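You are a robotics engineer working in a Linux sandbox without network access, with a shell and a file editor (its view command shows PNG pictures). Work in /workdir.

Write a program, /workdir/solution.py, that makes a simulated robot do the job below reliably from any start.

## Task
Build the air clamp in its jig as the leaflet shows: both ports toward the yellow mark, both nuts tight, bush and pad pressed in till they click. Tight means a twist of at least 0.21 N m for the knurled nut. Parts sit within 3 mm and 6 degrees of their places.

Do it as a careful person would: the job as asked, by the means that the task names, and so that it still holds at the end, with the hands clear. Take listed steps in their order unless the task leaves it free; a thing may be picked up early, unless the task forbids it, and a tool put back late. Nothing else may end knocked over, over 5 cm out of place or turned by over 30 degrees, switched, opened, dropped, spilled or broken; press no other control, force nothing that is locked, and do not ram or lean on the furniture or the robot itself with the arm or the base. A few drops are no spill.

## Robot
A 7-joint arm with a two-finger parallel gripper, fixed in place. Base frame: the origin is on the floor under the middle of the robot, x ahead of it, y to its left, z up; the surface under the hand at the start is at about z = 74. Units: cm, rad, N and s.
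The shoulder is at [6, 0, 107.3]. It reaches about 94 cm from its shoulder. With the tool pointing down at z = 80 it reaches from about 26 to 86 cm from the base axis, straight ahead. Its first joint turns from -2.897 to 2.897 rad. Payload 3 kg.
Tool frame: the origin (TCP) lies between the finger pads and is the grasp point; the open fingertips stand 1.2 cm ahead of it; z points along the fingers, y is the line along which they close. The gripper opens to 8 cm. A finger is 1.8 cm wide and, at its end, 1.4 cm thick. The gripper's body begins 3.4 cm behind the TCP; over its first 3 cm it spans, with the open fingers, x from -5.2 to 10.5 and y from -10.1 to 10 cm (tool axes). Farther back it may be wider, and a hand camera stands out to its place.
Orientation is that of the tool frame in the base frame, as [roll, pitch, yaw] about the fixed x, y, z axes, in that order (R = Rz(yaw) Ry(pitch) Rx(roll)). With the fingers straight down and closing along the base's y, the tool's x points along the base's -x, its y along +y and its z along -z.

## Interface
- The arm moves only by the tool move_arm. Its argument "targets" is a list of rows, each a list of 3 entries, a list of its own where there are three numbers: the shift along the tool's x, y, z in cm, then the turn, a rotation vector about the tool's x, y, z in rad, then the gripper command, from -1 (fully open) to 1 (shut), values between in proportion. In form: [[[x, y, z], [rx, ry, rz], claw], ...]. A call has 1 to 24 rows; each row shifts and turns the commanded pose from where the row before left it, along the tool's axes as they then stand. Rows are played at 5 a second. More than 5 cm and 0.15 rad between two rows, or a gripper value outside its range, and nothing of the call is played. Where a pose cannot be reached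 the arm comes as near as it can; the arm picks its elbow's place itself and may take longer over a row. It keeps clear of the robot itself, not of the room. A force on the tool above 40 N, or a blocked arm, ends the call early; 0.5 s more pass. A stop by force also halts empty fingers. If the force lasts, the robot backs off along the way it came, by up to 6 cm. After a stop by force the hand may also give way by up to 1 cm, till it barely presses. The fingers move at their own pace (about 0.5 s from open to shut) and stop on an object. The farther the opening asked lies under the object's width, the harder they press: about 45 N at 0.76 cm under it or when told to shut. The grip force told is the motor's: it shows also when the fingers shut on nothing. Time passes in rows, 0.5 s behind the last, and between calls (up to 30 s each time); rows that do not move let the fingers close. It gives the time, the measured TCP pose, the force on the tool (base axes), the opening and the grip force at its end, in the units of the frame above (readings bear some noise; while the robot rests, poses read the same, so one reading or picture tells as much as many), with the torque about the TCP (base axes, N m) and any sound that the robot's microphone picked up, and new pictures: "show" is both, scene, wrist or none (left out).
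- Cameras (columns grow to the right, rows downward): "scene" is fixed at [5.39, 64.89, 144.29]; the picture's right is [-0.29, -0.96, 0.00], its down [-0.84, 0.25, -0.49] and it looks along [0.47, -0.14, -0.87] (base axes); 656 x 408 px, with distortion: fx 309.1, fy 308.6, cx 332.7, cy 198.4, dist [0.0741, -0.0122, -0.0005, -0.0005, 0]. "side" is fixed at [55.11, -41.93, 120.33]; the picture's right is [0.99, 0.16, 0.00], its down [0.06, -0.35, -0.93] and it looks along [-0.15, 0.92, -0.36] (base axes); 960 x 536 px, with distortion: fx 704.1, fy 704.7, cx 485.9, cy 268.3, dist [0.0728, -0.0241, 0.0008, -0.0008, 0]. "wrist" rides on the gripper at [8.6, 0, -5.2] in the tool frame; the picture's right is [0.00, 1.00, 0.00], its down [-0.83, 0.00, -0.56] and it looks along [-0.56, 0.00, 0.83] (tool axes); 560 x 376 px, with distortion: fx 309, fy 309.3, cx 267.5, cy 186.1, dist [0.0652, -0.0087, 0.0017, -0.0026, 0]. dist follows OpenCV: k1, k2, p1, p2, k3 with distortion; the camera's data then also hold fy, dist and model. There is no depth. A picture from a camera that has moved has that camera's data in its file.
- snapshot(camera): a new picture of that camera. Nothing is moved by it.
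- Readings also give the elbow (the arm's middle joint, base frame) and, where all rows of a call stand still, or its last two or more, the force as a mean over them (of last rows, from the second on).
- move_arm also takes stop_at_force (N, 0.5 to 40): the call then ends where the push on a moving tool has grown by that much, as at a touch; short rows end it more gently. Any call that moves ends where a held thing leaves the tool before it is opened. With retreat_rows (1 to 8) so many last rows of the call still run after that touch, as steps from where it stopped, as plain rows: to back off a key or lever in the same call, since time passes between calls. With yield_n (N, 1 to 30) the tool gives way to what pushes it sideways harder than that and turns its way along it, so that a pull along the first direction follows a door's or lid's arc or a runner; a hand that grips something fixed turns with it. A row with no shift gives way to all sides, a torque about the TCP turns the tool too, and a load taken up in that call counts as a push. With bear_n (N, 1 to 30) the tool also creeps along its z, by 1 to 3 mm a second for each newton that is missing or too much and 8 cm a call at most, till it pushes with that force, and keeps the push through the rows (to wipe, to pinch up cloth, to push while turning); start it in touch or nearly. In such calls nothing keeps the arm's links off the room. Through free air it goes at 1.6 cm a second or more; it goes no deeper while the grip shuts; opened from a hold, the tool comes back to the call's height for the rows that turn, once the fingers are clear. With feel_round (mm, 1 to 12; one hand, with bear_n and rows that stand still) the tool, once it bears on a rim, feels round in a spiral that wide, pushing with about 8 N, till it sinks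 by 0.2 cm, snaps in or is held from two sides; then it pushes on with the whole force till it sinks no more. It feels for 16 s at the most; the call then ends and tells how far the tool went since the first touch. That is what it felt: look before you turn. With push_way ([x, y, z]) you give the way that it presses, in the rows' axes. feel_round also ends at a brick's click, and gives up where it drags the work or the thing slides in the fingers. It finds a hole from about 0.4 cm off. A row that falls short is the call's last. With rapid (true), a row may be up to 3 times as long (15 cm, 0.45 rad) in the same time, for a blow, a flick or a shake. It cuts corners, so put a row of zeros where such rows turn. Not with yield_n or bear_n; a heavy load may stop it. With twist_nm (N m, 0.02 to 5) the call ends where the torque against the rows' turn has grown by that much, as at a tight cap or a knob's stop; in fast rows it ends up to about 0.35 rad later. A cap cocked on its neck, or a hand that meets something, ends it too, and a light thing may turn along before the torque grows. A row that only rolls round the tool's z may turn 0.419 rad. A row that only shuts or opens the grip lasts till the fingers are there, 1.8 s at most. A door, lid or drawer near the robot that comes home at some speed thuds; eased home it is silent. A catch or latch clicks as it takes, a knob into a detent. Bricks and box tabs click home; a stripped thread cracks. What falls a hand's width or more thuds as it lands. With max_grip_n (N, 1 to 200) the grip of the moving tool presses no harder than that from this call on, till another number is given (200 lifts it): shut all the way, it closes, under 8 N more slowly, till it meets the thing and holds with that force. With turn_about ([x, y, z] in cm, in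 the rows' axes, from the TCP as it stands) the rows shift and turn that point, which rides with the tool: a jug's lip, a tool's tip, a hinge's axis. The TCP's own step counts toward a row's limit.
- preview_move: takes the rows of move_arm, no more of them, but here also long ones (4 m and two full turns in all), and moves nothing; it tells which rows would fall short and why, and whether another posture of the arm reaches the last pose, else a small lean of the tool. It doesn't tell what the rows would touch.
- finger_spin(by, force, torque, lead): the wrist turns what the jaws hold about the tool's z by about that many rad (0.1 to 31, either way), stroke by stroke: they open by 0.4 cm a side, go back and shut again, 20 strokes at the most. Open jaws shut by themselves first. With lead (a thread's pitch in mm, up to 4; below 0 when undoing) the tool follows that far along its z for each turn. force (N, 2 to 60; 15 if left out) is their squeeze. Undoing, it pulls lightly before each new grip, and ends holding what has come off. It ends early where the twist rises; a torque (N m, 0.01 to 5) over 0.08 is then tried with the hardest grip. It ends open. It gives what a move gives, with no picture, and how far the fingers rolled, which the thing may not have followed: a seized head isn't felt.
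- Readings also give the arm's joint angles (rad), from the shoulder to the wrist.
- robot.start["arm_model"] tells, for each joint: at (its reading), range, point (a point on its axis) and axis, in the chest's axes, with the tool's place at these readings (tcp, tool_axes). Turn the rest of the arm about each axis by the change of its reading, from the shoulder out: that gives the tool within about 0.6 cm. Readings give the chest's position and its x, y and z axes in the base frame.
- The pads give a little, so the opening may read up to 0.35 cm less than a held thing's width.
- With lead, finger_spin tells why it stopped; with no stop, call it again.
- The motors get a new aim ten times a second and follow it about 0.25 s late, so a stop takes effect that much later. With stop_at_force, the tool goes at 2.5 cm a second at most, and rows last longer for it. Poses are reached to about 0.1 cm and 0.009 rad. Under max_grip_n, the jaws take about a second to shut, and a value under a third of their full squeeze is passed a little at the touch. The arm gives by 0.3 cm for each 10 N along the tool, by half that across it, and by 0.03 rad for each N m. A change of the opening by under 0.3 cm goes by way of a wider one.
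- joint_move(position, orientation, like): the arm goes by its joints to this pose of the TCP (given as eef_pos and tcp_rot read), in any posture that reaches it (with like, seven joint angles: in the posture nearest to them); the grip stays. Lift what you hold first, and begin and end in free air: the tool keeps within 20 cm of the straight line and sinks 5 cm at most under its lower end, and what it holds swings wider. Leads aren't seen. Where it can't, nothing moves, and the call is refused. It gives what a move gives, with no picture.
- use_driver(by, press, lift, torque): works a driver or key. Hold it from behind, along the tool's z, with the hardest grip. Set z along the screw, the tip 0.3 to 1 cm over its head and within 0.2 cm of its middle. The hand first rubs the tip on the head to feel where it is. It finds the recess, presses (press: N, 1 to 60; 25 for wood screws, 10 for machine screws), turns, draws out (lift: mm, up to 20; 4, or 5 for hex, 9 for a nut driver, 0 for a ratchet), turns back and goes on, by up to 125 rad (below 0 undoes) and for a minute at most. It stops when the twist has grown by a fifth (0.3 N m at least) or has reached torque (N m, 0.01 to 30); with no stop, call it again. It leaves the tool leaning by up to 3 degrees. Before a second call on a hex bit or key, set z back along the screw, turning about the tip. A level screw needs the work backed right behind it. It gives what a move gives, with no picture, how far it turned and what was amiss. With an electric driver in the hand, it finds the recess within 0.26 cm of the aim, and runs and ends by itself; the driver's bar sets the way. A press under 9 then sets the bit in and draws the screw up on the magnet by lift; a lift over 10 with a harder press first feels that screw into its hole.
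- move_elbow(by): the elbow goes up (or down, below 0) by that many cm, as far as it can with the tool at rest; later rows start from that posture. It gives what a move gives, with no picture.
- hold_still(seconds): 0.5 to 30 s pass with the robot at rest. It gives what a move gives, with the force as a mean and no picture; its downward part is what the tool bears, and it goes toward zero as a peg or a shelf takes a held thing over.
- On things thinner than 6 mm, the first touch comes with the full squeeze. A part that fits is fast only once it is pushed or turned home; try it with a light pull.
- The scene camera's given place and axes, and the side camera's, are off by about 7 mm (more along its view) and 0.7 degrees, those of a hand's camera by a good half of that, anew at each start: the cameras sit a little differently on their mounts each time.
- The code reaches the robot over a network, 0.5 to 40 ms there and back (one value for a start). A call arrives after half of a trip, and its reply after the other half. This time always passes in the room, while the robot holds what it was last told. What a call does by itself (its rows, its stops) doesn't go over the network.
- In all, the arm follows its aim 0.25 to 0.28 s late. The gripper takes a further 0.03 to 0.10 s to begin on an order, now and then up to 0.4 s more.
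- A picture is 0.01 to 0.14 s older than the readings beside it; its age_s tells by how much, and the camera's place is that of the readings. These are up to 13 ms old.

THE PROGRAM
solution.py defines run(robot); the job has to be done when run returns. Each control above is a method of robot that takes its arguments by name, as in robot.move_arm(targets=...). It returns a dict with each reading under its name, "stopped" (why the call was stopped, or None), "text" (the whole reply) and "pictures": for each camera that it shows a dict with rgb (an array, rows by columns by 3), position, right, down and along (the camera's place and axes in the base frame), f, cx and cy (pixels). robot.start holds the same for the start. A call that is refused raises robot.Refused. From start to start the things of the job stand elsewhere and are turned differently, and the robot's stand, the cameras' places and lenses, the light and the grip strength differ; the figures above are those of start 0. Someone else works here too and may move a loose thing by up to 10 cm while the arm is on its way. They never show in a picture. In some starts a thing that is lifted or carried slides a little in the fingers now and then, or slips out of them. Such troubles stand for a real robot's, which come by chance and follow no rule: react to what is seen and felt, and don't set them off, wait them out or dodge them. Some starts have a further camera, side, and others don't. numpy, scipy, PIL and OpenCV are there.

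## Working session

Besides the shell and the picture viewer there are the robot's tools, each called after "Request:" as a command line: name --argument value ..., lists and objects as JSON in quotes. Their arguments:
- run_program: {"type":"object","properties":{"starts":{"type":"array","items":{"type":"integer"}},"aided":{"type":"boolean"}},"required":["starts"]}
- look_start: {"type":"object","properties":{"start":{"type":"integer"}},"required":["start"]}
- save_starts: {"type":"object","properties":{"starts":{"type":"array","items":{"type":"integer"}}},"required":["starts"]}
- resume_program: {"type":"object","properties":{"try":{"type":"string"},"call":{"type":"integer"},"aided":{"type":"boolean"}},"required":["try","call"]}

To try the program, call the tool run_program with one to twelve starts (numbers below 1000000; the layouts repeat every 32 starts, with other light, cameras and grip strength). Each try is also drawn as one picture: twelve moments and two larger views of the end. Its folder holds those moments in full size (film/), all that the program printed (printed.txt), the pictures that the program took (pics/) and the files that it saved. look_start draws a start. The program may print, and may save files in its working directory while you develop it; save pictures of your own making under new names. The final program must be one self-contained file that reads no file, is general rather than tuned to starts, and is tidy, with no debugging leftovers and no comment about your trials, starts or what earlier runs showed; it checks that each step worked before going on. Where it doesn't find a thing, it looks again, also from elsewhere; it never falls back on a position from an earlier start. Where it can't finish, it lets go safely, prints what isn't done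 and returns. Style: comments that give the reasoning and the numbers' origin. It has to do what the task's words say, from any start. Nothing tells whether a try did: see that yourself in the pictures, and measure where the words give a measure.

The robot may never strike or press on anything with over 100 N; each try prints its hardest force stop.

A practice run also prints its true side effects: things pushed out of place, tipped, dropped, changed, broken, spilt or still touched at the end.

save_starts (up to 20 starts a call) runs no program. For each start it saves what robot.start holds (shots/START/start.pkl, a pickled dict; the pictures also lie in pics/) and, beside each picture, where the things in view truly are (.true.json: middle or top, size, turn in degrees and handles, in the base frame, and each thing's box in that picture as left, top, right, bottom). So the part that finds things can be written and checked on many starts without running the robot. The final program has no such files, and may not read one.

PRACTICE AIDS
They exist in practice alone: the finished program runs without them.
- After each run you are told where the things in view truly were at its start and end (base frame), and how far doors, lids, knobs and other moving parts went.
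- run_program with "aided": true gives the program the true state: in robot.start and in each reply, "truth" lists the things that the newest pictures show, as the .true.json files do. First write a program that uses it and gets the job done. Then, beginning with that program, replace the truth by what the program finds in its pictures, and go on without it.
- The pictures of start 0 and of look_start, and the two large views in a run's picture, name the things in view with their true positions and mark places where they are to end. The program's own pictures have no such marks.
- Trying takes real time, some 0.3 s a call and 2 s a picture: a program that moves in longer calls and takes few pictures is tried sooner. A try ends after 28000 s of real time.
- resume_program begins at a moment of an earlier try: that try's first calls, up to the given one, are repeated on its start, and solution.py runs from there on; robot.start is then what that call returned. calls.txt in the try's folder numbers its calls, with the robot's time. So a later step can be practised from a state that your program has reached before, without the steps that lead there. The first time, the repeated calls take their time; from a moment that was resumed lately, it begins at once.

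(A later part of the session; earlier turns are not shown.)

```bash
cd /workdir; cat src/a_geometry.py src/b_vision.py
```

```text
"""Builds the air clamp in its jig, in the leaflet's order.

Everything is located with the wrist camera, by fitting the parts' outlines to its pictures. The
camera's mounting error is first calibrated on the jig. Each part is looked at before it is
gripped, measured again in the fingers, lowered by feel and checked once it is let go.
Units: cm, rad, N. Part sizes were measured in calibrated close-ups of the parts.
"""
import re
from functools import cached_property, partial

import cv2
import numpy as np
from scipy.spatial.transform import Rotation

UP = np.array([0.0, 0.0, 1.0])
BENCH_Z = 74.0                               # given; refined by the calibration
SHOULDER = np.array([6.0, 0.0, 107.3])       # given
TIP, PAD_HALF, PALM = 1.2, 0.9, 3.4          # given: fingertips ahead, half a finger, body behind


class Trouble(Exception):
    """The job cannot go on."""


class Mishap(Trouble):
    """A step went wrong in a way that a fresh look and another try may mend."""


# ------------------------------------------------------------------------------------ geometry

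def rotation(vector):
    return Rotation.from_rotvec(vector).as_matrix()


def turn_z(angle):
    c, s = np.cos(angle), np.sin(angle)
    return np.array([[c, -s, 0.0], [s, c, 0.0], [0.0, 0.0, 1.0]])


def wrap(angle):
    return (angle + np.pi) % (2 * np.pi) - np.pi


def polar(angle, radius=1.0):
    return np.array([radius * np.cos(angle), radius * np.sin(angle), 0.0])


def bearing(point):
    """Direction of a point as seen from the shoulder."""
    return np.arctan2(point[1] - SHOULDER[1], point[0] - SHOULDER[0])


def apart(a, b):
    """Horizontal distance."""
    return float(np.hypot(a[0] - b[0], a[1] - b[1]))


class Pose:
    """A rigid transform: place p and axes R (as columns)."""

    def __init__(self, p=(0.0, 0.0, 0.0), R=np.eye(3)):
        self.p, self.R = np.array(p, float), np.array(R, float)

    def __matmul__(self, other):
        return Pose(self.apply(other.p), self.R @ other.R)

    def inverse(self):
        return Pose(-self.p @ self.R, self.R.T)

    def apply(self, points):
        return np.asarray(points, float) @ self.R.T + self.p

    def local(self, points):
        return (np.asarray(points, float) - self.p) @ self.R

    def shifted(self, by):
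        return Pose(self.p + by, self.R)

    def nudged(self, twist):
        """Shifted by twist[:3] and turned about its own origin by twist[3:], in the outer axes."""
        return Pose(self.p + twist[:3], rotation(twist[3:]) @ self.R)

    @property
    def yaw(self):
        return np.arctan2(self.R[1, 0], self.R[0, 0])

    @property
    def tilt(self):
        return np.arccos(np.clip(self.R[2, 2], -1.0, 1.0))


def standing(x, y, z, yaw=0.0):
    return Pose((x, y, z), turn_z(yaw))


def tool_axes(heading, lean=0.0):
    """Fingers down with the camera looking toward `heading`; `lean` tips them that way too."""
    return turn_z(heading) @ rotation([0.0, -lean, 0.0]) @ np.diag([-1.0, 1.0, -1.0])


def heading_of(R):
    return np.arctan2(-R[0, 1], R[1, 1])


# -------------------------------------------------------------------------------------- shapes

class Shape:
    """A rigid thing made of upright tubes and boxes, with the edges that a picture shows of it.

    tubes: (x, y, bore radius, radius, z0, z1, chamfer); boxes: (x0, x1, y0, y1, z0, z1).
    dark_boxes show their outline only; of blank_boxes no edge is used. marks are further lines.
    """

    def __init__(self, tubes=(), boxes=(), dark_boxes=(), blank_boxes=(), bores=(), marks=(),
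                 spacing=0.25):
        self.tubes = np.array(tubes, float).reshape(-1, 7)
        self.boxes = np.array([*boxes, *dark_boxes, *blank_boxes], float).reshape(-1, 6)
        self.spacing = spacing
        curves = [self._line(a, b) for a, b in marks]
        curves += [self._circle(*bore) for bore in bores]
        self._rims = [(*self._circle(x, y, z, r), facing, end, chamfer)
                      for x, y, bore, radius, z0, z1, chamfer in self.tubes
                      for z, end in ((z0, -1), (z1, 1)) for r, facing in ((radius, 1), (bore, -1)) if r]
        for box in boxes:
            curves += [self._line(a, b) for a, b, _, _ in self._box_edges(box)]
        self._fixed = curves
        self._dark = [(self._line(a, b), a, n, m)
                      for box in dark_boxes for a, b, n, m in self._box_edges(box)]
        corners = [(x + s * r, y + s * r, z) for x, y, _, r, z0, z1, _ in self.tubes
                   for s, z in ((-1, z0), (1, z1))]
        corners += [tuple(box[k::2]) for box in self.boxes for k in (0, 1)]
        corners += [end for mark in marks for end in mark]
        self.low, self.high = np.min(corners, axis=0), np.max(corners, axis=0)
        self.middle = (self.low + self.high) / 2
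        self.reach = np.linalg.norm(self.high - self.low) / 2

    def _line(self, a, b):
        a, b = np.array(a, float), np.array(b, float)
        length = np.linalg.norm(b - a)
        count = max(2, int(length / (1.6 * self.spacing)))
        share = (np.arange(count)[:, None] + 1.0) / (count + 1)
        return a + share * (b - a), np.tile((b - a) / length, (count, 1))

    def _circle(self, x, y, z, radius):
        count = int(np.clip(2 * np.pi * radius / self.spacing, 14, 44))
        a = np.linspace(0, 2 * np.pi, count, endpoint=False)
        return (np.c_[x + radius * np.cos(a), y + radius * np.sin(a), np.full(count, z)],
                np.c_[-np.sin(a), np.cos(a), np.zeros(count)])

    @staticmethod
    def _box_edges(box):
        """Each edge of some length, with the normals of the two faces that meet in it."""
        span, axes = np.reshape(box, (3, 2)).astype(float), np.eye(3)
        for k in range(3):
            if span[k, 1] - span[k, 0] < 0.95:
                continue
            i, j = (k + 1) % 3, (k + 2) % 3
            for u in (0, 1):
                for v in (0, 1):
                    base = axes[i] * span[i, u] + axes[j] * span[j, v]
                    yield (base + axes[k] * span[k, 0], base + axes[k] * span[k, 1],
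                           axes[i] * (2 * u - 1), axes[j] * (2 * v - 1))

    def edges(self, eye):
        """Points and tangents of the edges that `eye` sees, all in the shape's own axes."""
        curves = list(self._fixed)
        curves += [line for line, a, n, m in self._dark if ((eye - a) @ n) * ((eye - a) @ m) < 0]
        for corner, tangents, facing, end, chamfer in self._rims:
            # A chamfered rim has two edges. It shows at the one that is its outline, else between them.
            wall = facing * np.cross(tangents, UP)
            to_wall, to_end = ((eye - corner) * wall).sum(1), (eye - corner)[:, 2] * end
            to_chamfer = to_wall + to_end
            share = np.where(to_chamfer * to_end < 0, 1.0, np.where(to_chamfer * to_wall < 0, 0.0, 0.5))[:, None]
            shown = (to_wall > 0) | (to_end > 0)
            curves.append(((corner - chamfer * (share * wall + (1 - share) * end * UP))[shown], tangents[shown]))
        for x, y, _, radius, z0, z1, chamfer in self.tubes:
            distance = np.hypot(eye[0] - x, eye[1] - y)
            if z1 - z0 > 0.85 and distance > 1.5 * radius:
                toward, off = np.arctan2(eye[1] - y, eye[0] - x), np.arccos(radius / distance)
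                for side in (-1, 1):
                    foot = np.array([x, y, 0.0]) + polar(toward + side * off, radius)
                    curves.append(self._line(foot + UP * (z0 + chamfer), foot + UP * (z1 - chamfer)))
        points, tangents = (np.vstack(c) for c in zip(*curves))
        shown = ~self.hides(points, eye, own=True)
        return points[shown], tangents[shown]

    @cached_property
    def spheres(self):
        """The surface as spheres (x, y, z, radius), for keeping the hand clear of it."""
        def spaced(a, b, step=0.6):
            return np.linspace(a, b, int((b - a) / step) + 2)

        found = []
        for x, y, _, radius, z0, z1, _ in self.tubes:
            if radius < 0.7:
                found += [(x, y, z, radius) for z in spaced(z0, z1 - radius / 2, 0.4)]
            else:
                found += [(x + radius * np.cos(a), y + radius * np.sin(a), z, 0.0)
                          for a in spaced(0, 2 * np.pi, 0.6 / radius)[1:] for z in spaced(z0, z1, 1.0)]
                found.append((x, y, z1, 0.0))
        for x0, x1, y0, y1, z0, z1 in self.boxes:
            found += [(x, y, z1, 0.0) for x in spaced(x0, x1, 0.9) for y in spaced(y0, y1, 0.9)]
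        return np.array(found)

    def hides(self, points, eye, own=False):
        """Which points have this shape between them and the eye.

        For its own edges the shape is taken a little thinner, for other things a little thicker,
        so that no edge is looked for right beside the outline of something in front.
        """
        ray = eye - points
        ray = np.where(np.abs(ray) < 1e-9, 1e-9, ray)
        hidden = np.zeros(len(points), bool)
        for x, y, bore, radius, z0, z1, chamfer in self.tubes:
            grow = -(0.02 + chamfer) if own else 0.12
            ends = (np.array([[z0 - min(grow, 0)], [z1 + grow]]) - points[:, 2]) / ray[:, 2]
            t0, t1 = np.clip(ends.min(0), 0, 1), np.clip(ends.max(0), 0, 1)
            start, flat = points[:, :2] - (x, y), ray[:, :2]
            nearest = np.clip(-(start * flat).sum(1) / (flat * flat).sum(1), t0, t1)
            r = [np.hypot(*(start + t[:, None] * flat).T) for t in (nearest, t0, t1)]
            hit = (t1 > t0) & (r[0] < radius + grow)
            hidden |= hit & (np.maximum(r[1], r[2]) > bore - grow) if bore else hit
        for box in self.boxes:
            grow = -0.02 if own else 0.12
            a, b = (box[0::2] - grow - points) / ray, (box[1::2] + grow - points) / ray
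            hidden |= np.maximum(np.minimum(a, b).max(1), 0) < np.minimum(np.maximum(a, b).min(1), 1)
        return hidden


def outline(x0, x1, y0, y1, z):
    corners = [(x0, y0, z), (x1, y0, z), (x1, y1, z), (x0, y1, z)]
    return [(corners[k], corners[k - 1]) for k in range(4)]


def mirrored(x0, x1, *rest):
    return [(x0, x1, *rest), (-x1, -x0, *rest)]


# A part's origin is the middle of its underside. The ports, and the jig's yellow mark, lie at -y.
TIE = 4.4                                    # tie rods either side of the axis
PLATE = 1.0                                  # thickness of the jig's plate
SHAPES = {
    "jig": Shape(
        dark_boxes=mirrored(5.6, 6.6, -1.8, 1.8, PLATE, 1.7) + mirrored(2.8, 5.2, 2.6, 3.6, PLATE, 1.7)
        + mirrored(2.8, 5.2, -3.6, -2.6, PLATE, 1.7),
        blank_boxes=[(-9.15, 9.15, -5.75, 4.75, 0, PLATE)],
        marks=outline(-3.0, 3.0, -5.73, -4.2, PLATE) + outline(-9.14, 9.14, -5.74, 4.74, PLATE)),
    "rear block": Shape(
        boxes=[(-5.48, 5.48, -2.48, 2.48, 0, 1.97)], blank_boxes=[(-0.7, 0.7, -4.2, -2.5, 0.4, 1.8)],
        tubes=[(0, 0, 0, 1.95, 1.97, 2.55, 0.12), (0, 0, 0, 0.52, 2.55, 3.2, 0.1),
               (TIE, 0, 0, 0.38, 1.97, 13.2, 0.12), (-TIE, 0, 0, 0.38, 1.97, 13.2, 0.12)]),
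    "front block": Shape(
        boxes=[(-5.48, 5.48, -2.48, 2.48, 0, 2.58)], blank_boxes=[(-0.7, 0.7, -4.2, -2.5, 0.8, 2.3)],
        bores=[(0, 0, 2.58, 1.01), (TIE, 0, 2.58, 0.56), (-TIE, 0, 2.58, 0.56)]),
    "ring": Shape(tubes=[(0, 0, 0.62, 1.5, 0, 0.8, 0.08)], spacing=0.2),
    "barrel": Shape(tubes=[(0, 0, 2.06, 2.33, 0, 8.0, 0.05)]),
    "piston": Shape(tubes=[(0, 0, 0, 1.95, 0, 1.55, 0.08), (0, 0, 0, 0.58, 1.55, 12.6, 0.16)]),
    "spacer": Shape(tubes=[(0, 0, 0.61, 1.2, 0, 2.0, 0.04)], spacing=0.2),
    "bush": Shape(tubes=[(0, 0, 0, 0.9, 0, 1.4, 0.1), (0, 0, 0.61, 1.32, 1.4, 2.3, 0.08)], spacing=0.2),
    "washer": Shape(tubes=[(0, 0, 0.44, 1.15, 0, 0.4, 0.04)], spacing=0.15),
    "nut": Shape(tubes=[(0, 0, 0, 0.72, 0, 0.9, 0.1), (0, 0, 0.41, 1.48, 0.9, 1.8, 0.08)], spacing=0.2),
    "pad": Shape(tubes=[(0, 0, 0, 1.3, 0, 2.0, 0.14)], spacing=0.2),
    "holder": Shape(
        dark_boxes=[(-4.18, 4.18, -1.78, 1.78, 0, 0.78)],
        bores=[(2.2, 0, 2.33, 0.38), (-2.2, 0, 2.33, 0.38)]),
}


def finger_boxes(opening):
    """Both fingers in the tool's axes: the given tip, and the thicker shank behind it."""
    w = opening / 2
    boxes = [(-PAD_HALF, PAD_HALF, w, w + 1.45, -0.7, TIP), (-1.05, 1.05, w + 0.1, w + 2.0, -1.6, -0.7),
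             (-1.05, 1.05, w + 0.1, w + 2.65, -PALM, -1.6)]
    return boxes + [(x0, x1, -y1, -y0, z0, z1) for x0, x1, y0, y1, z0, z1 in boxes]


class Part:
    """A thing of the job. Its pose is in the base frame, or in the tool's while it is held."""

    def __init__(self, kind, pose):
        self.kind, self.shape, self.pose = kind, SHAPES[kind], pose
        self.held = False
        self.fitted = False                  # built into the clamp
        self.peg = None                      # for a washer on the holder: its place along it

    def world(self, tool):
        return tool @ self.pose if self.held else self.pose

    @property
    def top(self):
        return self.pose.p[2] + self.shape.high[2]

    def spheres(self, pose=None):
        spheres = self.shape.spheres
        return np.c_[(pose or self.pose).apply(spheres[:, :3]), spheres[:, 3]]


# -------------------------------------------------------------------------------------- vision

FAINT_EDGE = 0.035        # contrast per pixel (bench = 1) that stands clear of grain and soft shadows
CLEAR_EDGE = 0.12         # from this contrast on an edge counts in full


class Mount:
    """Where the wrist camera sits on the tool; shared by all views, so calibrating updates them."""

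    def __init__(self, reading):
        picture = reading["pictures"]["wrist"]
        axes = np.c_[picture["right"], picture["down"], picture["along"]]
        camera = Pose(picture["position"], Rotation.from_matrix(axes).as_matrix())
        self.pose = tool_pose(reading).inverse() @ camera


def tool_pose(reading):
    return Pose(reading["eef_pos"], Rotation.from_euler("xyz", reading["tcp_rot"]).as_matrix())


class View:
    """One wrist picture with the tool's pose at that moment."""

    def __init__(self, reading, mount, held=None):
        picture = reading["pictures"]["wrist"]
        self.mount, self.tool = mount, tool_pose(reading)
        self.carried = [Part(held.kind, held.world(self.tool))] if held else []
        self.fingers = Shape(blank_boxes=finger_boxes(reading["opening"]))
        self.focal = np.array([picture["f"], picture["fy"]])
        self.centre = np.array([picture["cx"], picture["cy"]])
        self.distortion = picture["dist"]
        image = cv2.GaussianBlur(picture["rgb"].astype(np.float32), (0, 0), 0.6)
        # Most of the brighter pixels show the grey bench: they set white balance and exposure.
        sample = image[::4, ::4].reshape(-1, 3)
        level = sample.sum(1)
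        bench = np.median(sample[level >= np.percentile(level, 55)], axis=0)
        self.image = image / bench.astype(np.float32)
        self.size = np.array(image.shape[1::-1])
        # The colour structure tensor: squared contrast per pixel across any direction.
< truncated lines 337-409 >
...not part and not other.held] + self.carried * (not part.held)

    def clear(self, points, others=()):
        """Which points are in the picture and hidden neither by the fingers nor by other parts."""
        eye = self.camera.p
        shown = self.inside(self.project(points))
        if not shown.any():
            return shown
        shown &= ~self.fingers.hides(self.tool.local(points), self.tool.local(eye))
        rays = points - eye
        rays /= np.linalg.norm(rays, axis=1)[:, None]
        for other in others:
            pose = other.world(self.tool)
            middle = pose.apply(other.shape.middle) - eye
            if (middle @ middle - (rays @ middle) ** 2).min() < (other.shape.reach + 0.3) ** 2:
                shown &= ~other.shape.hides(pose.local(points), pose.local(eye))
        return shown

    def sample(self, pixels, mode=cv2.INTER_LINEAR):
        grid = np.asarray(pixels, np.float32).reshape(len(pixels), -1, 2)
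        values = cv2.remap(self.image, grid[..., 0], grid[..., 1], mode, borderMode=cv2.BORDER_REPLICATE)
        return values.reshape(*np.shape(pixels)[:-1], 3)

    def edge_offsets(self, pixels, normals, radius):
        """Distance along each normal to the likeliest edge within `radius` pixels, and its contrast."""
        step = 0.5
        t = np.arange(-radius - 1.0, radius + 1.01, step)
        line = pixels[:, None] + t[None, :, None] * normals[:, None]
        profile = self.sample(line, cv2.INTER_CUBIC)
        slope, t = np.linalg.norm(profile[:, 2:] - profile[:, :-2], axis=2), t[1:-1]
        peak = (slope[:, 1:-1] >= slope[:, :-2]) & (slope[:, 1:-1] > slope[:, 2:])
        merit = np.sqrt(slope[:, 1:-1]) * peak * np.exp(-0.8 * (t[1:-1] / radius) ** 2)
        rows, k = np.arange(len(pixels)), merit.argmax(1) + 1
        a, b, c = slope[rows, k - 1], slope[rows, k], slope[rows, k + 1]
        offset = t[k] + step * np.clip(0.5 * (a - c) / (a - 2 * b + c - 1e-9), -1, 1)
        return offset, b * peak[rows, k - 1]


ON_BENCH = (1.0, 1.0, 0, 0, 0, 0.2)          # how free a fit is in x, y, z and the turns about them


class Match:
    """A part's visible edge points in one view, and how far the picture's edges lie from them."""

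    def __init__(self, part, view, others, radius, search=0):
        pose, camera = part.world(view.tool), view.camera
        points, tangents = part.shape.edges(pose.local(camera.p))
        points, tangents = pose.apply(points), tangents @ pose.R.T
        shown = view.clear(points, view.screens(part, others))
        self.share = shown.mean() if len(shown) else 0.0
        self.count = int(shown.sum())
        self.points = points[shown]
        if not self.count:
            return
        self.pixels = view.project(self.points)
        along = view.project(self.points + 0.01 * tangents[shown]) - self.pixels
        normals = along[:, ::-1] * (-1, 1) / (np.linalg.norm(along, axis=1)[:, None] + 1e-12)
        shift = view.best_shift(self.pixels, normals, search) if search else np.zeros(2)
        self.offset, contrast = view.edge_offsets(self.pixels + shift, normals, radius)
        self.offset += normals @ shift
        self.found = contrast > FAINT_EDGE
        self.weight = self.found * np.minimum(contrast / CLEAR_EDGE, 1.0)
        # Pixels moved along the normal for each cm that a point moves in the base frame.
        q = camera.local(self.points)
        flat = normals * view.focal / q[:, 2:]
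        self.gradient = np.c_[flat, -(flat * q[:, :2]).sum(1) / q[:, 2]] @ camera.R.T

    def jacobian(self, frame, origin):
        """Pixels per unit of a twist about `origin`, given in the axes `frame`."""
        return np.c_[self.gradient @ frame, np.cross(self.points - origin, self.gradient) @ frame]


def fit(parts, views, others=(), freedom=ON_BENCH, search=6, radii=(3, 3, 2, 1.5, 1.5), mount_freedom=None):
    """Moves the parts until their outlines lie on the pictures' edges (robust Gauss-Newton).

    `freedom` is the spread expected about the first guess; 0 holds that coordinate. In the first
    round each outline is sought as a whole within `search` pixels, so that it cannot settle on a
    neighbouring edge. With `mount_freedom` the camera's mount is fitted along with the parts.
    """
    spread = np.concatenate([freedom] * len(parts) + [mount_freedom or (0,) * 6]).astype(float)
    free, moved = np.flatnonzero(spread), np.zeros(len(spread))
    for radius in radii:
        blocks, offsets, weights = [], [], []
        for k, part in enumerate(parts):
            for view in views:
                match = Match(part, view, others, radius, search)
                if match.count < 6:
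                    continue
                block = np.zeros((match.count, len(spread)))
                pose = part.world(view.tool)         # it moves along its own axes; held, about the TCP
                block[:, 6 * k:6 * k + 6] = match.jacobian(pose.R, view.tool.p if part.held else pose.p)
                block[:, -6:] = -match.jacobian(view.tool.R, view.camera.p)
                blocks.append(block[:, free])
                offsets.append(match.offset)
                weights.append(match.weight)
        if not blocks:
            return
        J, offset, weight = np.vstack(blocks), np.concatenate(offsets), np.concatenate(weights)
        # Neighbouring edge points share their errors, so each counts as if it were 1.5 px unsure.
        prior, step = (1.5 / spread[free]) ** 2, np.zeros(len(free))
        for scale in (radius + 2 * search, radius + search / 2, radius / 2, radius / 3, radius / 3):
            w = weight / (1 + ((offset - J @ step) / scale) ** 2) ** 2
            step = np.linalg.solve(J.T @ (J * w[:, None]) + np.diag(prior),
                                   J.T @ (w * offset) - prior * moved[free])
        twists = np.zeros(len(spread))
        twists[free] = step
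        moved, search = moved + twists, 0
        for k, part in enumerate(parts):
            twist = (twists[6 * k:6 * k + 6].reshape(2, 3) @ part.pose.R.T).ravel()
            part.pose = Pose().nudged(twist) @ part.pose if part.held else part.pose.nudged(twist)
        views[0].mount.pose = views[0].mount.pose.nudged(twists[-6:])


def support(part, views, others=()):
    """Share of the part's visible outline that the pictures bear out, and how much of it is in view."""
    hits = count = seen = 0
    for view in views:
        # One pixel may be off, or at close range the 0.7 mm that the outlines are good to.
        slack = np.clip(0.07 * view.focal[0] / np.linalg.norm(part.world(view.tool).p - view.camera.p), 1.0, 2.0)
        match = Match(part, view, others, slack + 1.0)
        if match.count:
            hits += (match.found & (np.abs(match.offset) < slack)).sum()
            count += match.count
            seen = max(seen, match.share)
    return hits / max(count, 1), seen


class Plan:
    """A square grid on the bench."""

    def __init__(self, middle, half, cell):
        self.cell, self.corner, self.size = cell, np.array(middle[:2], float) - half, int(2 * half / cell)
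        self.xy = self.corner + cell * np.stack(np.meshgrid(*[np.arange(self.size)] * 2), -1)

    def cells(self, points):
        """Rows and columns of the points; those outside go to the border."""
        index = np.clip(np.rint((points[..., :2] - self.corner) / self.cell), 0, self.size - 1).astype(int)
        return index[..., 1], index[..., 0]

    def at(self, z, stride=1):
        xy = self.xy[::stride, ::stride]
        return np.dstack([xy, np.full(xy.shape[:2], z)])


def colours(image):
    """Masks of the job's colours in a white-balanced picture, by ratios that shading leaves alone."""
    r, g, b = np.moveaxis(image + 0.02, -1, 0)
    return {
        "blue": (b > 1.45 * r) & (b > 1.08 * g),
        "red": (r > 2.1 * g) & (g < 1.45 * b),
        "orange": (r > 1.45 * g) & (g > 1.45 * b),
        "yellow": (r < 1.45 * g) & (r > 0.95 * g) & (g > 1.28 * b),
        "black": np.maximum(np.maximum(r, g), b) < 0.36,
    }


def find_jig(view, bench_z):
    """The jig, if this view shows it: a yellow strip of the mark's size with the fences beside it."""
    best, best_score = None, 0.5
    for middle, length, width, angle in view.patches("yellow", bench_z + PLATE, 5):
        if not (4.5 < length < 7.5 and 0.9 < width < 2.6):
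            continue
        for yaw in (angle + side + off for side in (0, np.pi) for off in (-0.07, 0, 0.07)):
            jig = Part("jig", standing(*(middle + polar(yaw + np.pi / 2, 4.96)[:2]), bench_z, yaw))
            fit([jig], [view], freedom=(1, 1, 0.7, 0, 0, 0.2), radii=(4, 4, 3, 2, 1.5))
            score, seen = support(jig, [view])
            if score > best_score and seen > 0.6:
                best, best_score = jig, score
    return best


def rim_candidates(kind, views, plan, bench_z, count):
    """Places where the views agree on circles like this part's level rims (a Hough vote)."""
    _, _, bore, radius, _, top, chamfer = SHAPES[kind].tubes[0 if kind == "piston" else -1]
    rims = [radius - chamfer / 2] + [bore + chamfer / 2] * bool(bore)
    votes, cover = np.zeros((plan.size, plan.size), np.float32), 0.7
    for view in views:
        places, normals, lengths = view.edges_on(bench_z + top)
        for r in rims:
            for side in (-1, 1):
                np.add.at(votes, plan.cells(places + side * r * normals), lengths / r)
        cover = cover + view.inside(view.project(plan.at(bench_z + top, 8)), 0).astype(np.float32)
    votes[[0, -1]] = votes[:, [0, -1]] = 0
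    score = cv2.GaussianBlur(votes, (0, 0), 0.16 / plan.cell) / cv2.resize(cover, votes.shape)
    peaks = np.argwhere((score > 0) & (score == cv2.dilate(score, np.ones((9, 9), np.uint8))))
    for v, u in peaks[np.argsort(-score[peaks[:, 0], peaks[:, 1]])[:count]]:
        yield Part(kind, standing(*plan.xy[v, u], bench_z))


def patch_candidates(kind, views, bench_z):
    """Patches of the colour and about the size of a block or of the washers' holder."""
    x0, x1, y0, y1, _, top = SHAPES[kind].boxes[0]
    tried = []
    for view in views:
        for gap in (3, 11):                          # the wider one bridges a tie rod in front
            for middle, length, width, angle in view.patches(TINT[kind], bench_z + top, gap):
                sized = -0.9 < length - (x1 - x0) < 2.5 and -0.9 < width - (y1 - y0) < 2.5
                if sized and all(apart(middle, other) > 0.5 for other in tried):
                    tried.append(middle)
                    yield Part(kind, standing(*middle, bench_z, angle))


TINT = {"rear block": "blue", "front block": "blue", "holder": "black", "ring": "orange", "pad": "red",
        "washer": "black", "nut": "yellow", "bush": "yellow", "spacer": None, "barrel": None, "piston": None}


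def top_colours(part, views, others=()):
    """White-balanced colours of the part's top face, from all views that show it."""
    if len(part.shape.boxes):
        x0, x1, y0, y1, _, z = part.shape.boxes[0]
        spots = np.array([(x * x1, y * y1, z) for x in (-0.85, -0.55, 0.55, 0.85) for y in (-0.75, 0.75)])
    else:
        _, _, bore, radius, _, z, _ = part.shape.tubes[0 if part.kind == "piston" else -1]
        spots = np.array([polar(a, (max(bore, 0.5) + radius) / 2) + UP * z for a in np.arange(12) * np.pi / 6])
    found = [np.zeros((0, 3))]
    for view in views:
        points = part.world(view.tool).apply(spots)
        shown = view.clear(points, view.screens(part, others))
        if shown.any():
            found.append(view.sample(view.project(points[shown])))
    return np.vstack(found)


def tinted(part, views, others=()):
    """Whether the part has its kind's colour; glare may whiten metal in some of the views."""
    spots = top_colours(part, views, others)
    if not len(spots):
        return False
    shares = {name: mask.mean() for name, mask in colours(spots).items()}
    if TINT[part.kind]:
        return shares[TINT[part.kind]] > 0.3
    return sum(shares.values()) < 0.25


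def port_evidence(block, views, others=()):
    """Above 0 if the port's blue collar shows at the block's -y, below 0 if it shows opposite."""
    middle = block.shape.boxes[0, 5] / 2 + 0.1
    collar = np.array([[(0.55 * np.cos(a), y, middle + 0.55 * np.sin(a)) for y in np.linspace(3.85, 4.3, 5)]
                       for a in np.linspace(0.6, np.pi - 0.6, 7)])
    evidence = 0.0
    for side in (-1, 1):
        levels = []
        for view in views:
            pose, eye = block.world(view.tool), view.camera.p
            points = pose.apply(collar * (1, side, 1))
            # Where the block lies before or behind the spot, its own blue would be taken for a collar.
            beyond = pose.local(points[:, 0] + 0.2 * (points[:, 0] - eye))
            body = Shape(blank_boxes=block.shape.boxes[:1] + (-0.2, 0.2) * 3)
            shown = view.clear(points[:, 2], view.screens(block, others))
            shown &= ~body.hides(beyond, pose.local(eye))
            if shown.sum() > 2:
                r, _, b = np.moveaxis(view.sample(view.project(points[shown])), -1, 0)
                levels.append(((b - r) / (b + r + 0.1)).max(1).mean())
        evidence -= side * (np.median(levels) - 0.06 if levels else 0.0)
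    return evidence


def find_parts(kinds, views, plan, bench_z, known, least=0.55):
    """One part for each entry of `kinds`, as far as the views show them; best borne out first."""
    scored = []
    for kind in set(kinds):
        if len(SHAPES[kind].boxes):
            candidates = patch_candidates(kind, views, bench_z)
        else:
            candidates = rim_candidates(kind, views, plan, bench_z, 8)
        for part in candidates:
            near = [view for view in views if view.inside(view.project(part.pose.p), -20)]
            if any(overlap(part, other) for other in known) or not tinted(part, near, known):
                continue
            fit([part], near, known, search=8 if len(part.shape.boxes) else 0)
            score, seen = support(part, near, known)
            if score > least and seen > 0.6 and tinted(part, near, known):
                scored.append((score, part))
    found, wanted = [], list(kinds)
    for _, part in sorted(scored, key=lambda entry: -entry[0]):
        if part.kind in wanted and not any(overlap(part, other) for other in [*known, *found]):
            wanted.remove(part.kind)
            found.append(part)
            if part.kind.endswith("block") and port_evidence(part, views, [*known, *found]) < 0:
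                part.pose = part.pose @ standing(0, 0, 0, np.pi)
    return found


def overlap(a, b):
    """Whether either part's middle lies within the other's footprint."""
    def within(part, point):
        return (np.abs(part.pose.local(point) - part.shape.middle) < (part.shape.high - part.shape.low) / 2)[:2].all()
    return not (a.held or b.held) and (within(a, b.pose.p) or within(b, a.pose.p))
```

```bash
cd /workdir; sed -n 36,118p src/b_vision.py; cat src/c_arm.py src/d_room.py src/e_plan.py
```

```text
        sample = image[::4, ::4].reshape(-1, 3)
        level = sample.sum(1)
        bench = np.median(sample[level >= np.percentile(level, 55)], axis=0)
        self.image = image / bench.astype(np.float32)
        self.size = np.array(image.shape[1::-1])
        # The colour structure tensor: squared contrast per pixel across any direction.
        gx, gy = (cv2.Sobel(self.image, -1, *order) / 8 for order in ((1, 0), (0, 1)))
        self.tensor = np.dstack([(gx * gx).sum(2), (gx * gy).sum(2), (gy * gy).sum(2)])

    @property
    def camera(self):
        return self.tool @ self.mount.pose

    def project(self, points):
        """Pixels of base-frame points; what lies behind or far beside the camera goes off-picture."""
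        q = self.camera.local(points)
        depth = np.maximum(q[..., 2], 1e-3)
        x, y = np.clip(q[..., 0] / depth, -1.6, 1.6), np.clip(q[..., 1] / depth, -1.6, 1.6)
        k1, k2, p1, p2, _ = self.distortion
        r2 = x * x + y * y
        radial = 1 + k1 * r2 + k2 * r2 * r2
        bent = np.stack([x * radial + 2 * p1 * x * y + p2 * (r2 + 2 * x * x),
                         y * radial + 2 * p2 * x * y + p1 * (r2 + 2 * y * y)], -1)
        return bent * self.focal + self.centre

    def onto(self, pixels, z):
        """Where the rays through these pixels meet the level plane at height z."""
        camera = self.camera
        ideal = cv2.undistortPoints(((pixels - self.centre) / self.focal)[:, None], np.eye(3),
                                    np.array(self.distortion))[:, 0]
        rays = np.c_[ideal, np.ones(len(ideal))] @ camera.R.T
        return camera.p + rays * ((z - camera.p[2]) / np.minimum(rays[:, 2], -0.05))[:, None]

    @cached_property
    def edge_pixels(self):
        """The picture's edges: pixels, directions along them and weights."""
        xx, xy, yy = np.moveaxis(self.tensor, -1, 0)
        angle = 0.5 * np.arctan2(2 * xy, xx - yy)
        contrast = np.sqrt((xx + yy + np.hypot(xx - yy, 2 * xy)) / 2)
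        dx, dy = ((1000 * contrast * f(angle)).astype(np.int16) for f in (np.cos, np.sin))
        v, u = np.nonzero(cv2.Canny(dx, dy, 1000 * FAINT_EDGE, 1500 * FAINT_EDGE, L2gradient=True))
        along = np.c_[-np.sin(angle[v, u]), np.cos(angle[v, u])]
        return np.c_[u, v].astype(float), along, np.minimum(contrast[v, u] / CLEAR_EDGE, 1.0)

    def edges_on(self, z):
        """The edges as if they lay at height z: places, unit normals and weighted lengths."""
        pixels, along, weight = self.edge_pixels
        places = self.onto(pixels, z)[:, :2]
        steps = self.onto(pixels + along, z)[:, :2] - places
        length = np.linalg.norm(steps, axis=1)
        near = length < 0.35                         # farther off, a pixel is too coarse to tell
        return places[near], (steps[:, ::-1] * (-1, 1) / length[:, None])[near], (weight * length)[near]

    def patches(self, colour, z, gap):
        """Middle, length, width and direction of each patch of a colour, laid at height z."""
        kernel = cv2.getStructuringElement(cv2.MORPH_ELLIPSE, (gap, gap))
        mask = cv2.morphologyEx(colours(self.image)[colour].astype(np.uint8), cv2.MORPH_CLOSE, kernel)
        for contour in cv2.findContours(mask, cv2.RETR_EXTERNAL, cv2.CHAIN_APPROX_NONE)[0]:
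            if len(contour) > 12:
                outline = self.onto(contour[:, 0].astype(float), z)[:, :2].astype(np.float32)
                middle, (a, b), angle = cv2.minAreaRect(outline)
                yield np.array(middle), max(a, b), min(a, b), np.radians(angle) + (a < b) * np.pi / 2

    def best_shift(self, pixels, normals, reach):
        """The shift, of up to `reach` pixels, that puts most of an outline on edges."""
        steps = np.arange(-reach, reach + 1)
        shifts = np.stack(np.meshgrid(steps, steps), -1).reshape(-1, 2)
        at = np.clip(np.rint(pixels).astype(int) + shifts[:, None], 0, self.size - 1)
        nx, ny = normals.T
        across = (self.tensor[at[..., 1], at[..., 0]] * np.c_[nx * nx, 2 * nx * ny, ny * ny]).sum(2)
        merit = np.tanh(np.sqrt(np.abs(across)) / CLEAR_EDGE).mean(1)
        return shifts[np.argmax(merit - 0.04 * (shifts ** 2).sum(1) / reach ** 2)]

    def inside(self, pixels, margin=4):
        return ((pixels > margin) & (pixels < self.size - 1 - margin)).all(-1)

    def screens(self, part, others):
        """What may hide the part: the others, and whatever else the hand held at the time."""
        return [other for other in others if other is not part and not other.held] + self.carried * (not part.held)

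    def clear(self, points, others=()):
        """Which points are in the picture and hidden neither by the fingers nor by other parts."""
        eye = self.camera.p


# ----------------------------------------------------------------------------------------- arm

HEADING_RANGE = (-1.55, 3.3)    # heading less bearing that keeps joint 7 well within its range
SETTLE = 3                      # resting rows: the arm lags 0.3 s and a picture is 0.14 s old


def wrist_point(tool):
    """Where joints 5 and 6 meet: 20.7 behind the TCP and 8.8 toward the robot (from arm_model)."""
    z = tool.R[:, 2]
    outward = np.cross(polar(bearing(tool.p) + np.pi / 2), z)
    return tool.p - 20.7 * z + 8.8 * outward / np.linalg.norm(outward)


def stretch(tool):
    """Shoulder to wrist; 71.9 with the arm straight (from arm_model)."""
    return float(np.linalg.norm(wrist_point(tool) - SHOULDER))


def twist_of(tool):
    """The heading relative to the bearing, on the branch that joint 7 allows."""
    middle = sum(HEADING_RANGE) / 2
    return middle + wrap(heading_of(tool.R) - bearing(tool.p) - middle)


class Arm:
    """Moves the tool to poses in the base frame. `aim` is the commanded pose, `tool` the measured."""

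    def __init__(self, robot):
        self.robot, self.reading = robot, robot.start
        self.mount = Mount(robot.start)
        self.aim, self.claw = self.tool, -1.0
        self.sounds = []

    @property
    def tool(self):
        return tool_pose(self.reading)

    @property
    def opening(self):
        return self.reading["opening"]

    @property
    def clicked(self):
        """Whether the last sound of a press fit was that of its going home."""
        return bool(self.sounds) and self.sounds[-1] != "pop"

    def play(self, poses, look=False, rest=0, **options):
        """Runs through the poses, a row each. Returns why it stopped early, or None."""
        poses = list(poses)
        poses += [poses[-1] if poses else self.aim] * max(rest, SETTLE * look)
        while poses:
            rows, first = [], self.aim
            for pose in poses[:24]:
                step = self.aim.inverse() @ pose
                rows.append([step.p.tolist(), Rotation.from_matrix(step.R).as_rotvec().tolist(), self.claw])
                self.aim = Pose(pose.p, Rotation.from_matrix(pose.R).as_matrix())
            poses = poses[24:]
            if look and not poses:
                options["show"] = "wrist"
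            self.reading = self.robot.move_arm(targets=rows, **options)
            heard = "".join(re.findall(r"heard:.*", self.reading["text"]))
            self.sounds += re.findall(r"snap|click|pop", heard)
            stopped, way = self.reading["stopped"], self.aim.p - first.p
            if stopped and "row's line" in stopped and way.any():      # the robot tells where its aim is now
                self.aim = Pose(first.p + way * ((self.tool.p - first.p) @ way) / (way @ way), self.aim.R)
            elif stopped:
                self.aim = self.tool
            if stopped:
                return stopped
        return None

    def reckon(self):
        """Rows are relative, so `aim` drifts on long ways. At rest in free air it is drawn to the tool."""
        turn = Rotation.from_matrix(self.tool.R @ self.aim.R.T).as_rotvec()
        self.aim = self.aim.nudged(np.r_[0.7 * (self.tool.p - self.aim.p), 0.4 * turn])

    def line(self, goal, step=3.0, start=None):
        """Poses along the straight way to the goal; rows stay within 5 cm and 0.15 rad."""
        start = start or self.aim
        turn = Rotation.from_matrix(goal.R @ start.R.T).as_rotvec()
        count = int(max(np.linalg.norm(goal.p - start.p) / step, np.linalg.norm(turn) / 0.12)) + 1
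        return [start.nudged(np.r_[goal.p - start.p, turn] * k / count) for k in range(1, count + 1)]

    def swing(self, goal, start=None):
        """Poses round the shoulder to the goal, with the hand turning the way joint 7 can."""
        ends = []
        for pose in (start or self.aim, goal):
            lean = Rotation.from_matrix(tool_axes(heading_of(pose.R)).T @ pose.R).as_rotvec()
            ends.append(np.r_[bearing(pose.p), apart(pose.p, SHOULDER), pose.p[2], twist_of(pose), lean])
        a, b = ends
        way = np.hypot(np.linalg.norm(b[1:3] - a[1:3]), (b[0] - a[0]) * max(a[1], b[1]))
        turn = np.hypot(b[0] + b[3] - a[0] - a[3], np.linalg.norm(b[4:] - a[4:]))
        count = int(1.25 * max(way / 4.2, turn / 0.135)) + 1
        poses = []
        for k in range(1, count + 1):
            share = k / count
            s = a + (b - a) * (share - 0.2 * np.sin(2 * np.pi * share) / (2 * np.pi))   # eased ends
            place = SHOULDER * (1, 1, 0) + polar(s[0], s[1]) + UP * s[2]
            poses.append(Pose(place, tool_axes(s[0] + s[3]) @ rotation(s[4:])))
        return poses

    def view(self, held=None):
        """A picture from where the arm rests, taken with the last move if that asked for one."""
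        if "wrist" not in self.reading["pictures"] or self.reading["stopped"]:
            self.play([], look=True)
        return View(self.reading, self.mount, held)

    def set_opening(self, opening):
        """Takes effect with the next rows."""
        self.claw = float(np.clip(1.0 - opening / 4.0, -1.0, 1.0))

    def feel(self, goal, force, speed=2.5, **options):
        """Goes straight to the goal at `speed` cm/s; True if a touch of `force` ended that early.

        The last 5 mm go at 0.8 cm/s at most, so that a touch there is a soft one.
        """
        way = goal.p - self.aim.p
        poses = self.line(goal, min(speed, 0.8) / 5)
        if np.linalg.norm(way) > 0.7:
            near = goal.shifted(-0.5 * way / np.linalg.norm(way))
            poses = self.line(near, speed / 5) + self.line(goal, min(speed, 0.8) / 5, near)
        return bool(self.play(poses, stop_at_force=force, **options))

    def roll(self, angle, step=0.4, **options):
        """Turns about the tool's z; positive is the way a nut goes on. Such rows may turn 0.419 rad."""
        count, start = int(abs(angle) / step) + 1, self.aim
        return self.play([start @ standing(0, 0, 0, angle * k / count) for k in range(1, count + 1)], **options)

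    def trim(self, miss, within):
        """Friction leaves the arm up to 1 mm off its aim; the aim is set off till `miss()` is small."""
        for _ in range(5):
            if np.linalg.norm(miss()) < within:
                return
            self.play([self.aim.shifted(0.7 * miss())], rest=2)


# ---------------------------------------------------------------------------------------- room

def find_line(views, origin, outward, bench_z):
    """The nearest long straight edge at bench level, 12 to 60 cm from the origin in about that
    direction. Returns a frame on it (y pointing outward) and the edge's points along it, or None."""
    places, normals, lengths = (np.concatenate(c) for c in zip(*(v.edges_on(bench_z) for v in views)))
    places, bins, best = places - origin[:2], np.arange(12.0, 60.0, 0.2), (0.0, None, None)
    for angle in outward + np.arange(-0.3, 0.3, 0.006):
        normal = polar(angle)[:2]
        aligned = np.abs(normals @ normal) > 0.98
        votes = np.convolve(np.histogram(places[aligned] @ normal, bins, weights=lengths[aligned])[0],
                            (1, 1, 1), "same")
        if votes.max() > best[0]:
            best = votes.max(), angle, bins[np.argmax(votes > 0.6 * votes.max())] + 0.2
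    length, angle, distance = best
    if length < 12.0:
        return None
    frame = standing(*(origin + polar(angle, distance))[:2], bench_z, angle - np.pi / 2)
    local = frame.local(np.c_[places + origin[:2], np.full(len(places), bench_z)])
    on_line = (np.abs(local[:, 1]) < 0.4) & (np.abs(normals @ frame.R[:2, 1]) > 0.98)
    return frame, local[on_line, 0]


def sheet(frame, x0, x1, profile, radius):
    """Spheres covering the surface swept by a profile of (y, z) corners from x0 to x1."""
    section = np.vstack([np.linspace(a, b, int(np.hypot(*np.subtract(a, b)) / 1.5) + 2)
                         for a, b in zip(profile, profile[1:])])
    points = np.array([(x, y, z) for x in np.linspace(x0, x1, int((x1 - x0) / 1.5) + 2) for y, z in section])
    return np.c_[frame.apply(points), np.full(len(points), radius)]


class Room:
    """The bench's borders and what stands on them: the leaflet behind, a cabinet at a side."""
    LEAFLET = (42.0, 19.3, 26.5)             # wide, leaning back, high
    CABINET = (1.7, 25.5)                    # its wall beyond the bench's edge, its top over the bench

    def __init__(self, views, jig):
        self.z, self.borders, obstacles = jig.pose.p[2], [], [np.zeros((0, 4))]
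        for quarter in range(4):
            line = find_line(views, jig.pose.p, jig.pose.yaw + quarter * np.pi / 2, self.z)
            if line is None:
                continue
            frame, along = line
            self.borders.append(frame)
            if quarter == 1:
                obstacles.append(self._leaflet(frame, along))
            elif quarter != 3:
                obstacles += self._cabinet(frame, views)
        self.spheres = np.vstack(obstacles)

    def _leaflet(self, frame, along):
        """Covers every stretch of the leaflet's width that holds about all of the foot line."""
        width, depth, height = self.LEAFLET
        starts = np.arange(-60.0, 20.0, 0.5)
        held = ((along > starts[:, None]) & (along < starts[:, None] + width)).sum(1)
        likely = starts[held >= 0.98 * held.max()]
        return sheet(frame, likely.min(), likely.max() + width, [(0.0, 0.0), (depth, height)], 0.5)

    def _cabinet(self, frame, views):
        """A cabinet shows as blue just beyond the edge; its drawer handles stand 4 cm proud."""
        gap, height = self.CABINET
        along = np.arange(-45.0, 45.0)
        points = frame.apply(np.c_[along, np.full((len(along), 2), (2.5, 0.0))])
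        blue = seen = 0
        for view in views:
            shown = view.clear(points)
            blue, seen = blue + shown * colours(view.sample(view.project(points)))["blue"], seen + shown
        there = along[blue > 0.5 * seen]
        if len(there) < 8:
            return []
        profile = [(gap, 0.0), (gap, height), (gap + 15.0, height)]
        return [sheet(frame, there.min() - 6.0, there.max() + 6.0, profile, 0.7)]

    def inset(self, points):
        """How far inside the nearest border the points lie."""
        return np.min([-border.local(points)[..., 1] for border in self.borders]
                      + [np.full(np.shape(points)[:-1], 99.0)], axis=0)


# The hand in the tool's axes, from the given spans and from side pictures of it.
HAND = np.array([
    (-2.1, 2.1, -10.4, 10.4, -5.0, -PALM), (-2.7, 2.7, -10.4, 10.4, -7.0, -5.0),
    (-3.2, 3.2, -10.4, 10.4, -10.0, -7.0), (-5.2, -2.6, -1.5, 1.5, -7.8, -4.4),          # body, plug
    (7.3, 10.8, -1.3, 1.3, -7.5, -4.2), (3.0, 7.3, -1.3, 1.3, -10.0, -5.5),              # camera, stalk
    (-4.5, 4.5, -4.5, 4.5, -16.0, -10.0), (-3.0, 3.0, -10.0, 11.0, -16.0, -10.0)])       # flange, cable
HAND_CORNERS = np.array([(box[i], box[j], box[k]) for box in HAND for i in (0, 1) for j in (2, 3) for k in (4, 5)])
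WRIST_RADIUS = 6.0


def box_gap(boxes, spheres):
    """Least distance between boxes and spheres (x, y, z, radius) in the same axes."""
    if not len(spheres):
        return np.inf
    boxes = np.asarray(boxes)[:, None]
    out = np.maximum(boxes[..., 0::2] - spheres[:, :3], spheres[:, :3] - boxes[..., 1::2])
    distance = np.linalg.norm(np.maximum(out, 0), axis=2) + np.minimum(out.max(2), 0)
    return float((distance - spheres[:, 3]).min())


def spheres_in(frame, spheres, reach):
    local = np.c_[frame.local(spheres[:, :3]), spheres[:, 3]]
    return local[np.abs(local[:, :3]).max(1) < reach]


def clearance(tool, opening, spheres, bench_z, own=None):
    """Least gap between hand or wrist and the obstacles. `own` is the part between the fingers."""
    every = spheres if own is None else np.vstack([spheres, own])
    wrist = wrist_point(tool)
    forearm = SHOULDER + UP * 15.0 - wrist           # the elbow is never lower than that
    links = np.vstack([np.linspace(tool.apply((0, 0, -20.7)), wrist, 3),
                       wrist + np.outer((5, 10, 15), forearm / np.linalg.norm(forearm))])
    tall = every[every[:, 2] > links[:, 2].min() - WRIST_RADIUS - 3.0]
    if own is not None:     # the grip sets how low the fingertips go; only what is higher is in their way
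        spheres = spheres[spheres[:, 2] > tool.apply([(-PAD_HALF, 0, TIP), (PAD_HALF, 0, TIP)])[:, 2].min()]
    return min(box_gap(finger_boxes(opening), spheres_in(tool, spheres, 10.0)),
               box_gap(HAND, spheres_in(tool, every, 18.0)),
               tool.apply(HAND_CORNERS)[:, 2].min() - bench_z,
               links[:, 2].min() - WRIST_RADIUS - bench_z,
               (np.linalg.norm(tall[:, None, :3] - links, axis=2) - tall[:, 3:]).min(initial=99) - WRIST_RADIUS)


# --------------------------------------------------------------------------------------- grips

LEANS = (0.0, -0.15, 0.15, -0.3, 0.3, -0.45, -0.6)
TIGHT = 0.25                    # least clearance that is accepted


class Grip:
    """How a kind of part is held: across `width`, the fingertips `tips` above its underside.

    A round part is gripped on its axis from any side. A block is gripped at one of its `spots`
    along its length, with the hand at one of `turns` to it. `play` is the gap at each open finger.
    """

    def __init__(self, width, tips, play=0.6, leans=LEANS, spots=(0.0,), turns=None):
        self.width, self.tips, self.play = width, tips, play
        self.leans, self.spots, self.turns = leans, spots, turns

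    def tool(self, pose, spot, heading, lean):
        """A leaning finger reaches lowest with one corner, so the grip moves toward that corner."""
        R = tool_axes(heading, lean)
        anchor = np.array([PAD_HALF * np.clip(lean / 0.785, -1, 1), 0.0, TIP])
        rise = (PAD_HALF - abs(anchor[0])) * np.sin(abs(lean))
        return Pose(pose.apply((spot, 0.0, self.tips + rise)) - R @ anchor, R)

    def ways(self, pose):
        """Each way to hold the part: what stays the same while it is carried, the tool, a cost."""
        for lean in self.leans:
            for spot in self.spots:
                if self.turns is None:
                    for heading in pose.yaw + np.arange(36) * np.pi / 18:
                        yield lean, self.tool(pose, spot, heading, lean), 0.8 * abs(lean)
                for turn, cost in self.turns or ():
                    yield ((lean, spot, turn), self.tool(pose, spot, pose.yaw + turn, lean),
                           cost + 0.8 * abs(lean))


GRIPS = {
    # The body cannot be reached between the tie rods, so the block is lifted by one of them;
    # closing along the line of the rods lets the pads, not friction, bear its overhang.
    "rear block": Grip(0.76, 10.4, 0.8, LEANS[:5], (-TIE, TIE),
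                       [(side + off, abs(off)) for side in (-np.pi / 2, np.pi / 2) for off in (0, -0.4, 0.4)]),
    # 3 cm off the middle the fingers miss the port and the hand's body misses the piston rod.
    "front block": Grip(4.96, 0.8, 0.6, LEANS, (-3.1, 3.1), [(0.0, 0.0), (np.pi, 0.0)]),
    "ring": Grip(3.0, 0.12, 0.5, LEANS + (-0.85,)),
    "barrel": Grip(4.66, 6.3),
    "piston": Grip(1.16, 9.8, 0.8),
    "spacer": Grip(2.4, 0.9),
    "bush": Grip(2.64, 1.65),
    "washer": Grip(2.3, -0.15, 0.5, LEANS[:5]),
    "nut": Grip(2.96, 0.75, 0.5),
    "pad": Grip(2.6, 0.6),
}


def reachable(tool):
    """Within the arm's stretch, off the robot's own body, and with the wrist joints mid-range."""
    outward, sideways, _ = turn_z(bearing(tool.p)).T @ tool.R[:, 2]
    return (stretch(tool) < 71.0 and apart(wrist_point(tool), SHOULDER) > 22.0 and outward > -0.35
            and abs(sideways) < 0.36 and HEADING_RANGE[0] <= twist_of(tool) <= HEADING_RANGE[1])


def worth(gap):
    """Half a cm of clearance covers the errors; more is welcome but counts for little."""
    return np.interp(gap, (0.0, 0.5, 2.0), (0.0, 0.6, 0.85))


def grip_options(part, pose, play, spheres, bench_z):
    """For the part standing at `pose`: the best tool pose for each way of holding it, with a merit."""
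    grip, own, options = GRIPS[part.kind], part.spheres(pose), {}
    spheres = spheres[np.hypot(*(spheres[:, :2] - pose.p[:2]).T) < 48.0]
    for key, tool, cost in grip.ways(pose):
        cost += 0.03 * abs(twist_of(tool) - sum(HEADING_RANGE) / 2)
        if not reachable(tool) or (key in options and options[key][0] >= worth(np.inf) - cost):
            continue
        gap = clearance(tool, grip.width + 2 * play, spheres, bench_z, own)
        merit = worth(gap) - cost
        if gap > TIGHT and (key not in options or merit > options[key][0]):
            options[key] = merit, tool
    return options


def pairings(take, put):
    """The ways of holding that suit both ends of a carry, best first: (merit, take pose, put pose)."""
    pairs = [(min(take[key][0], put[key][0]) + 0.2 * max(take[key][0], put[key][0]), take[key][1], put[key][1])
             for key in take if key in put]
    return sorted(pairs, key=lambda pair: -pair[0])
```

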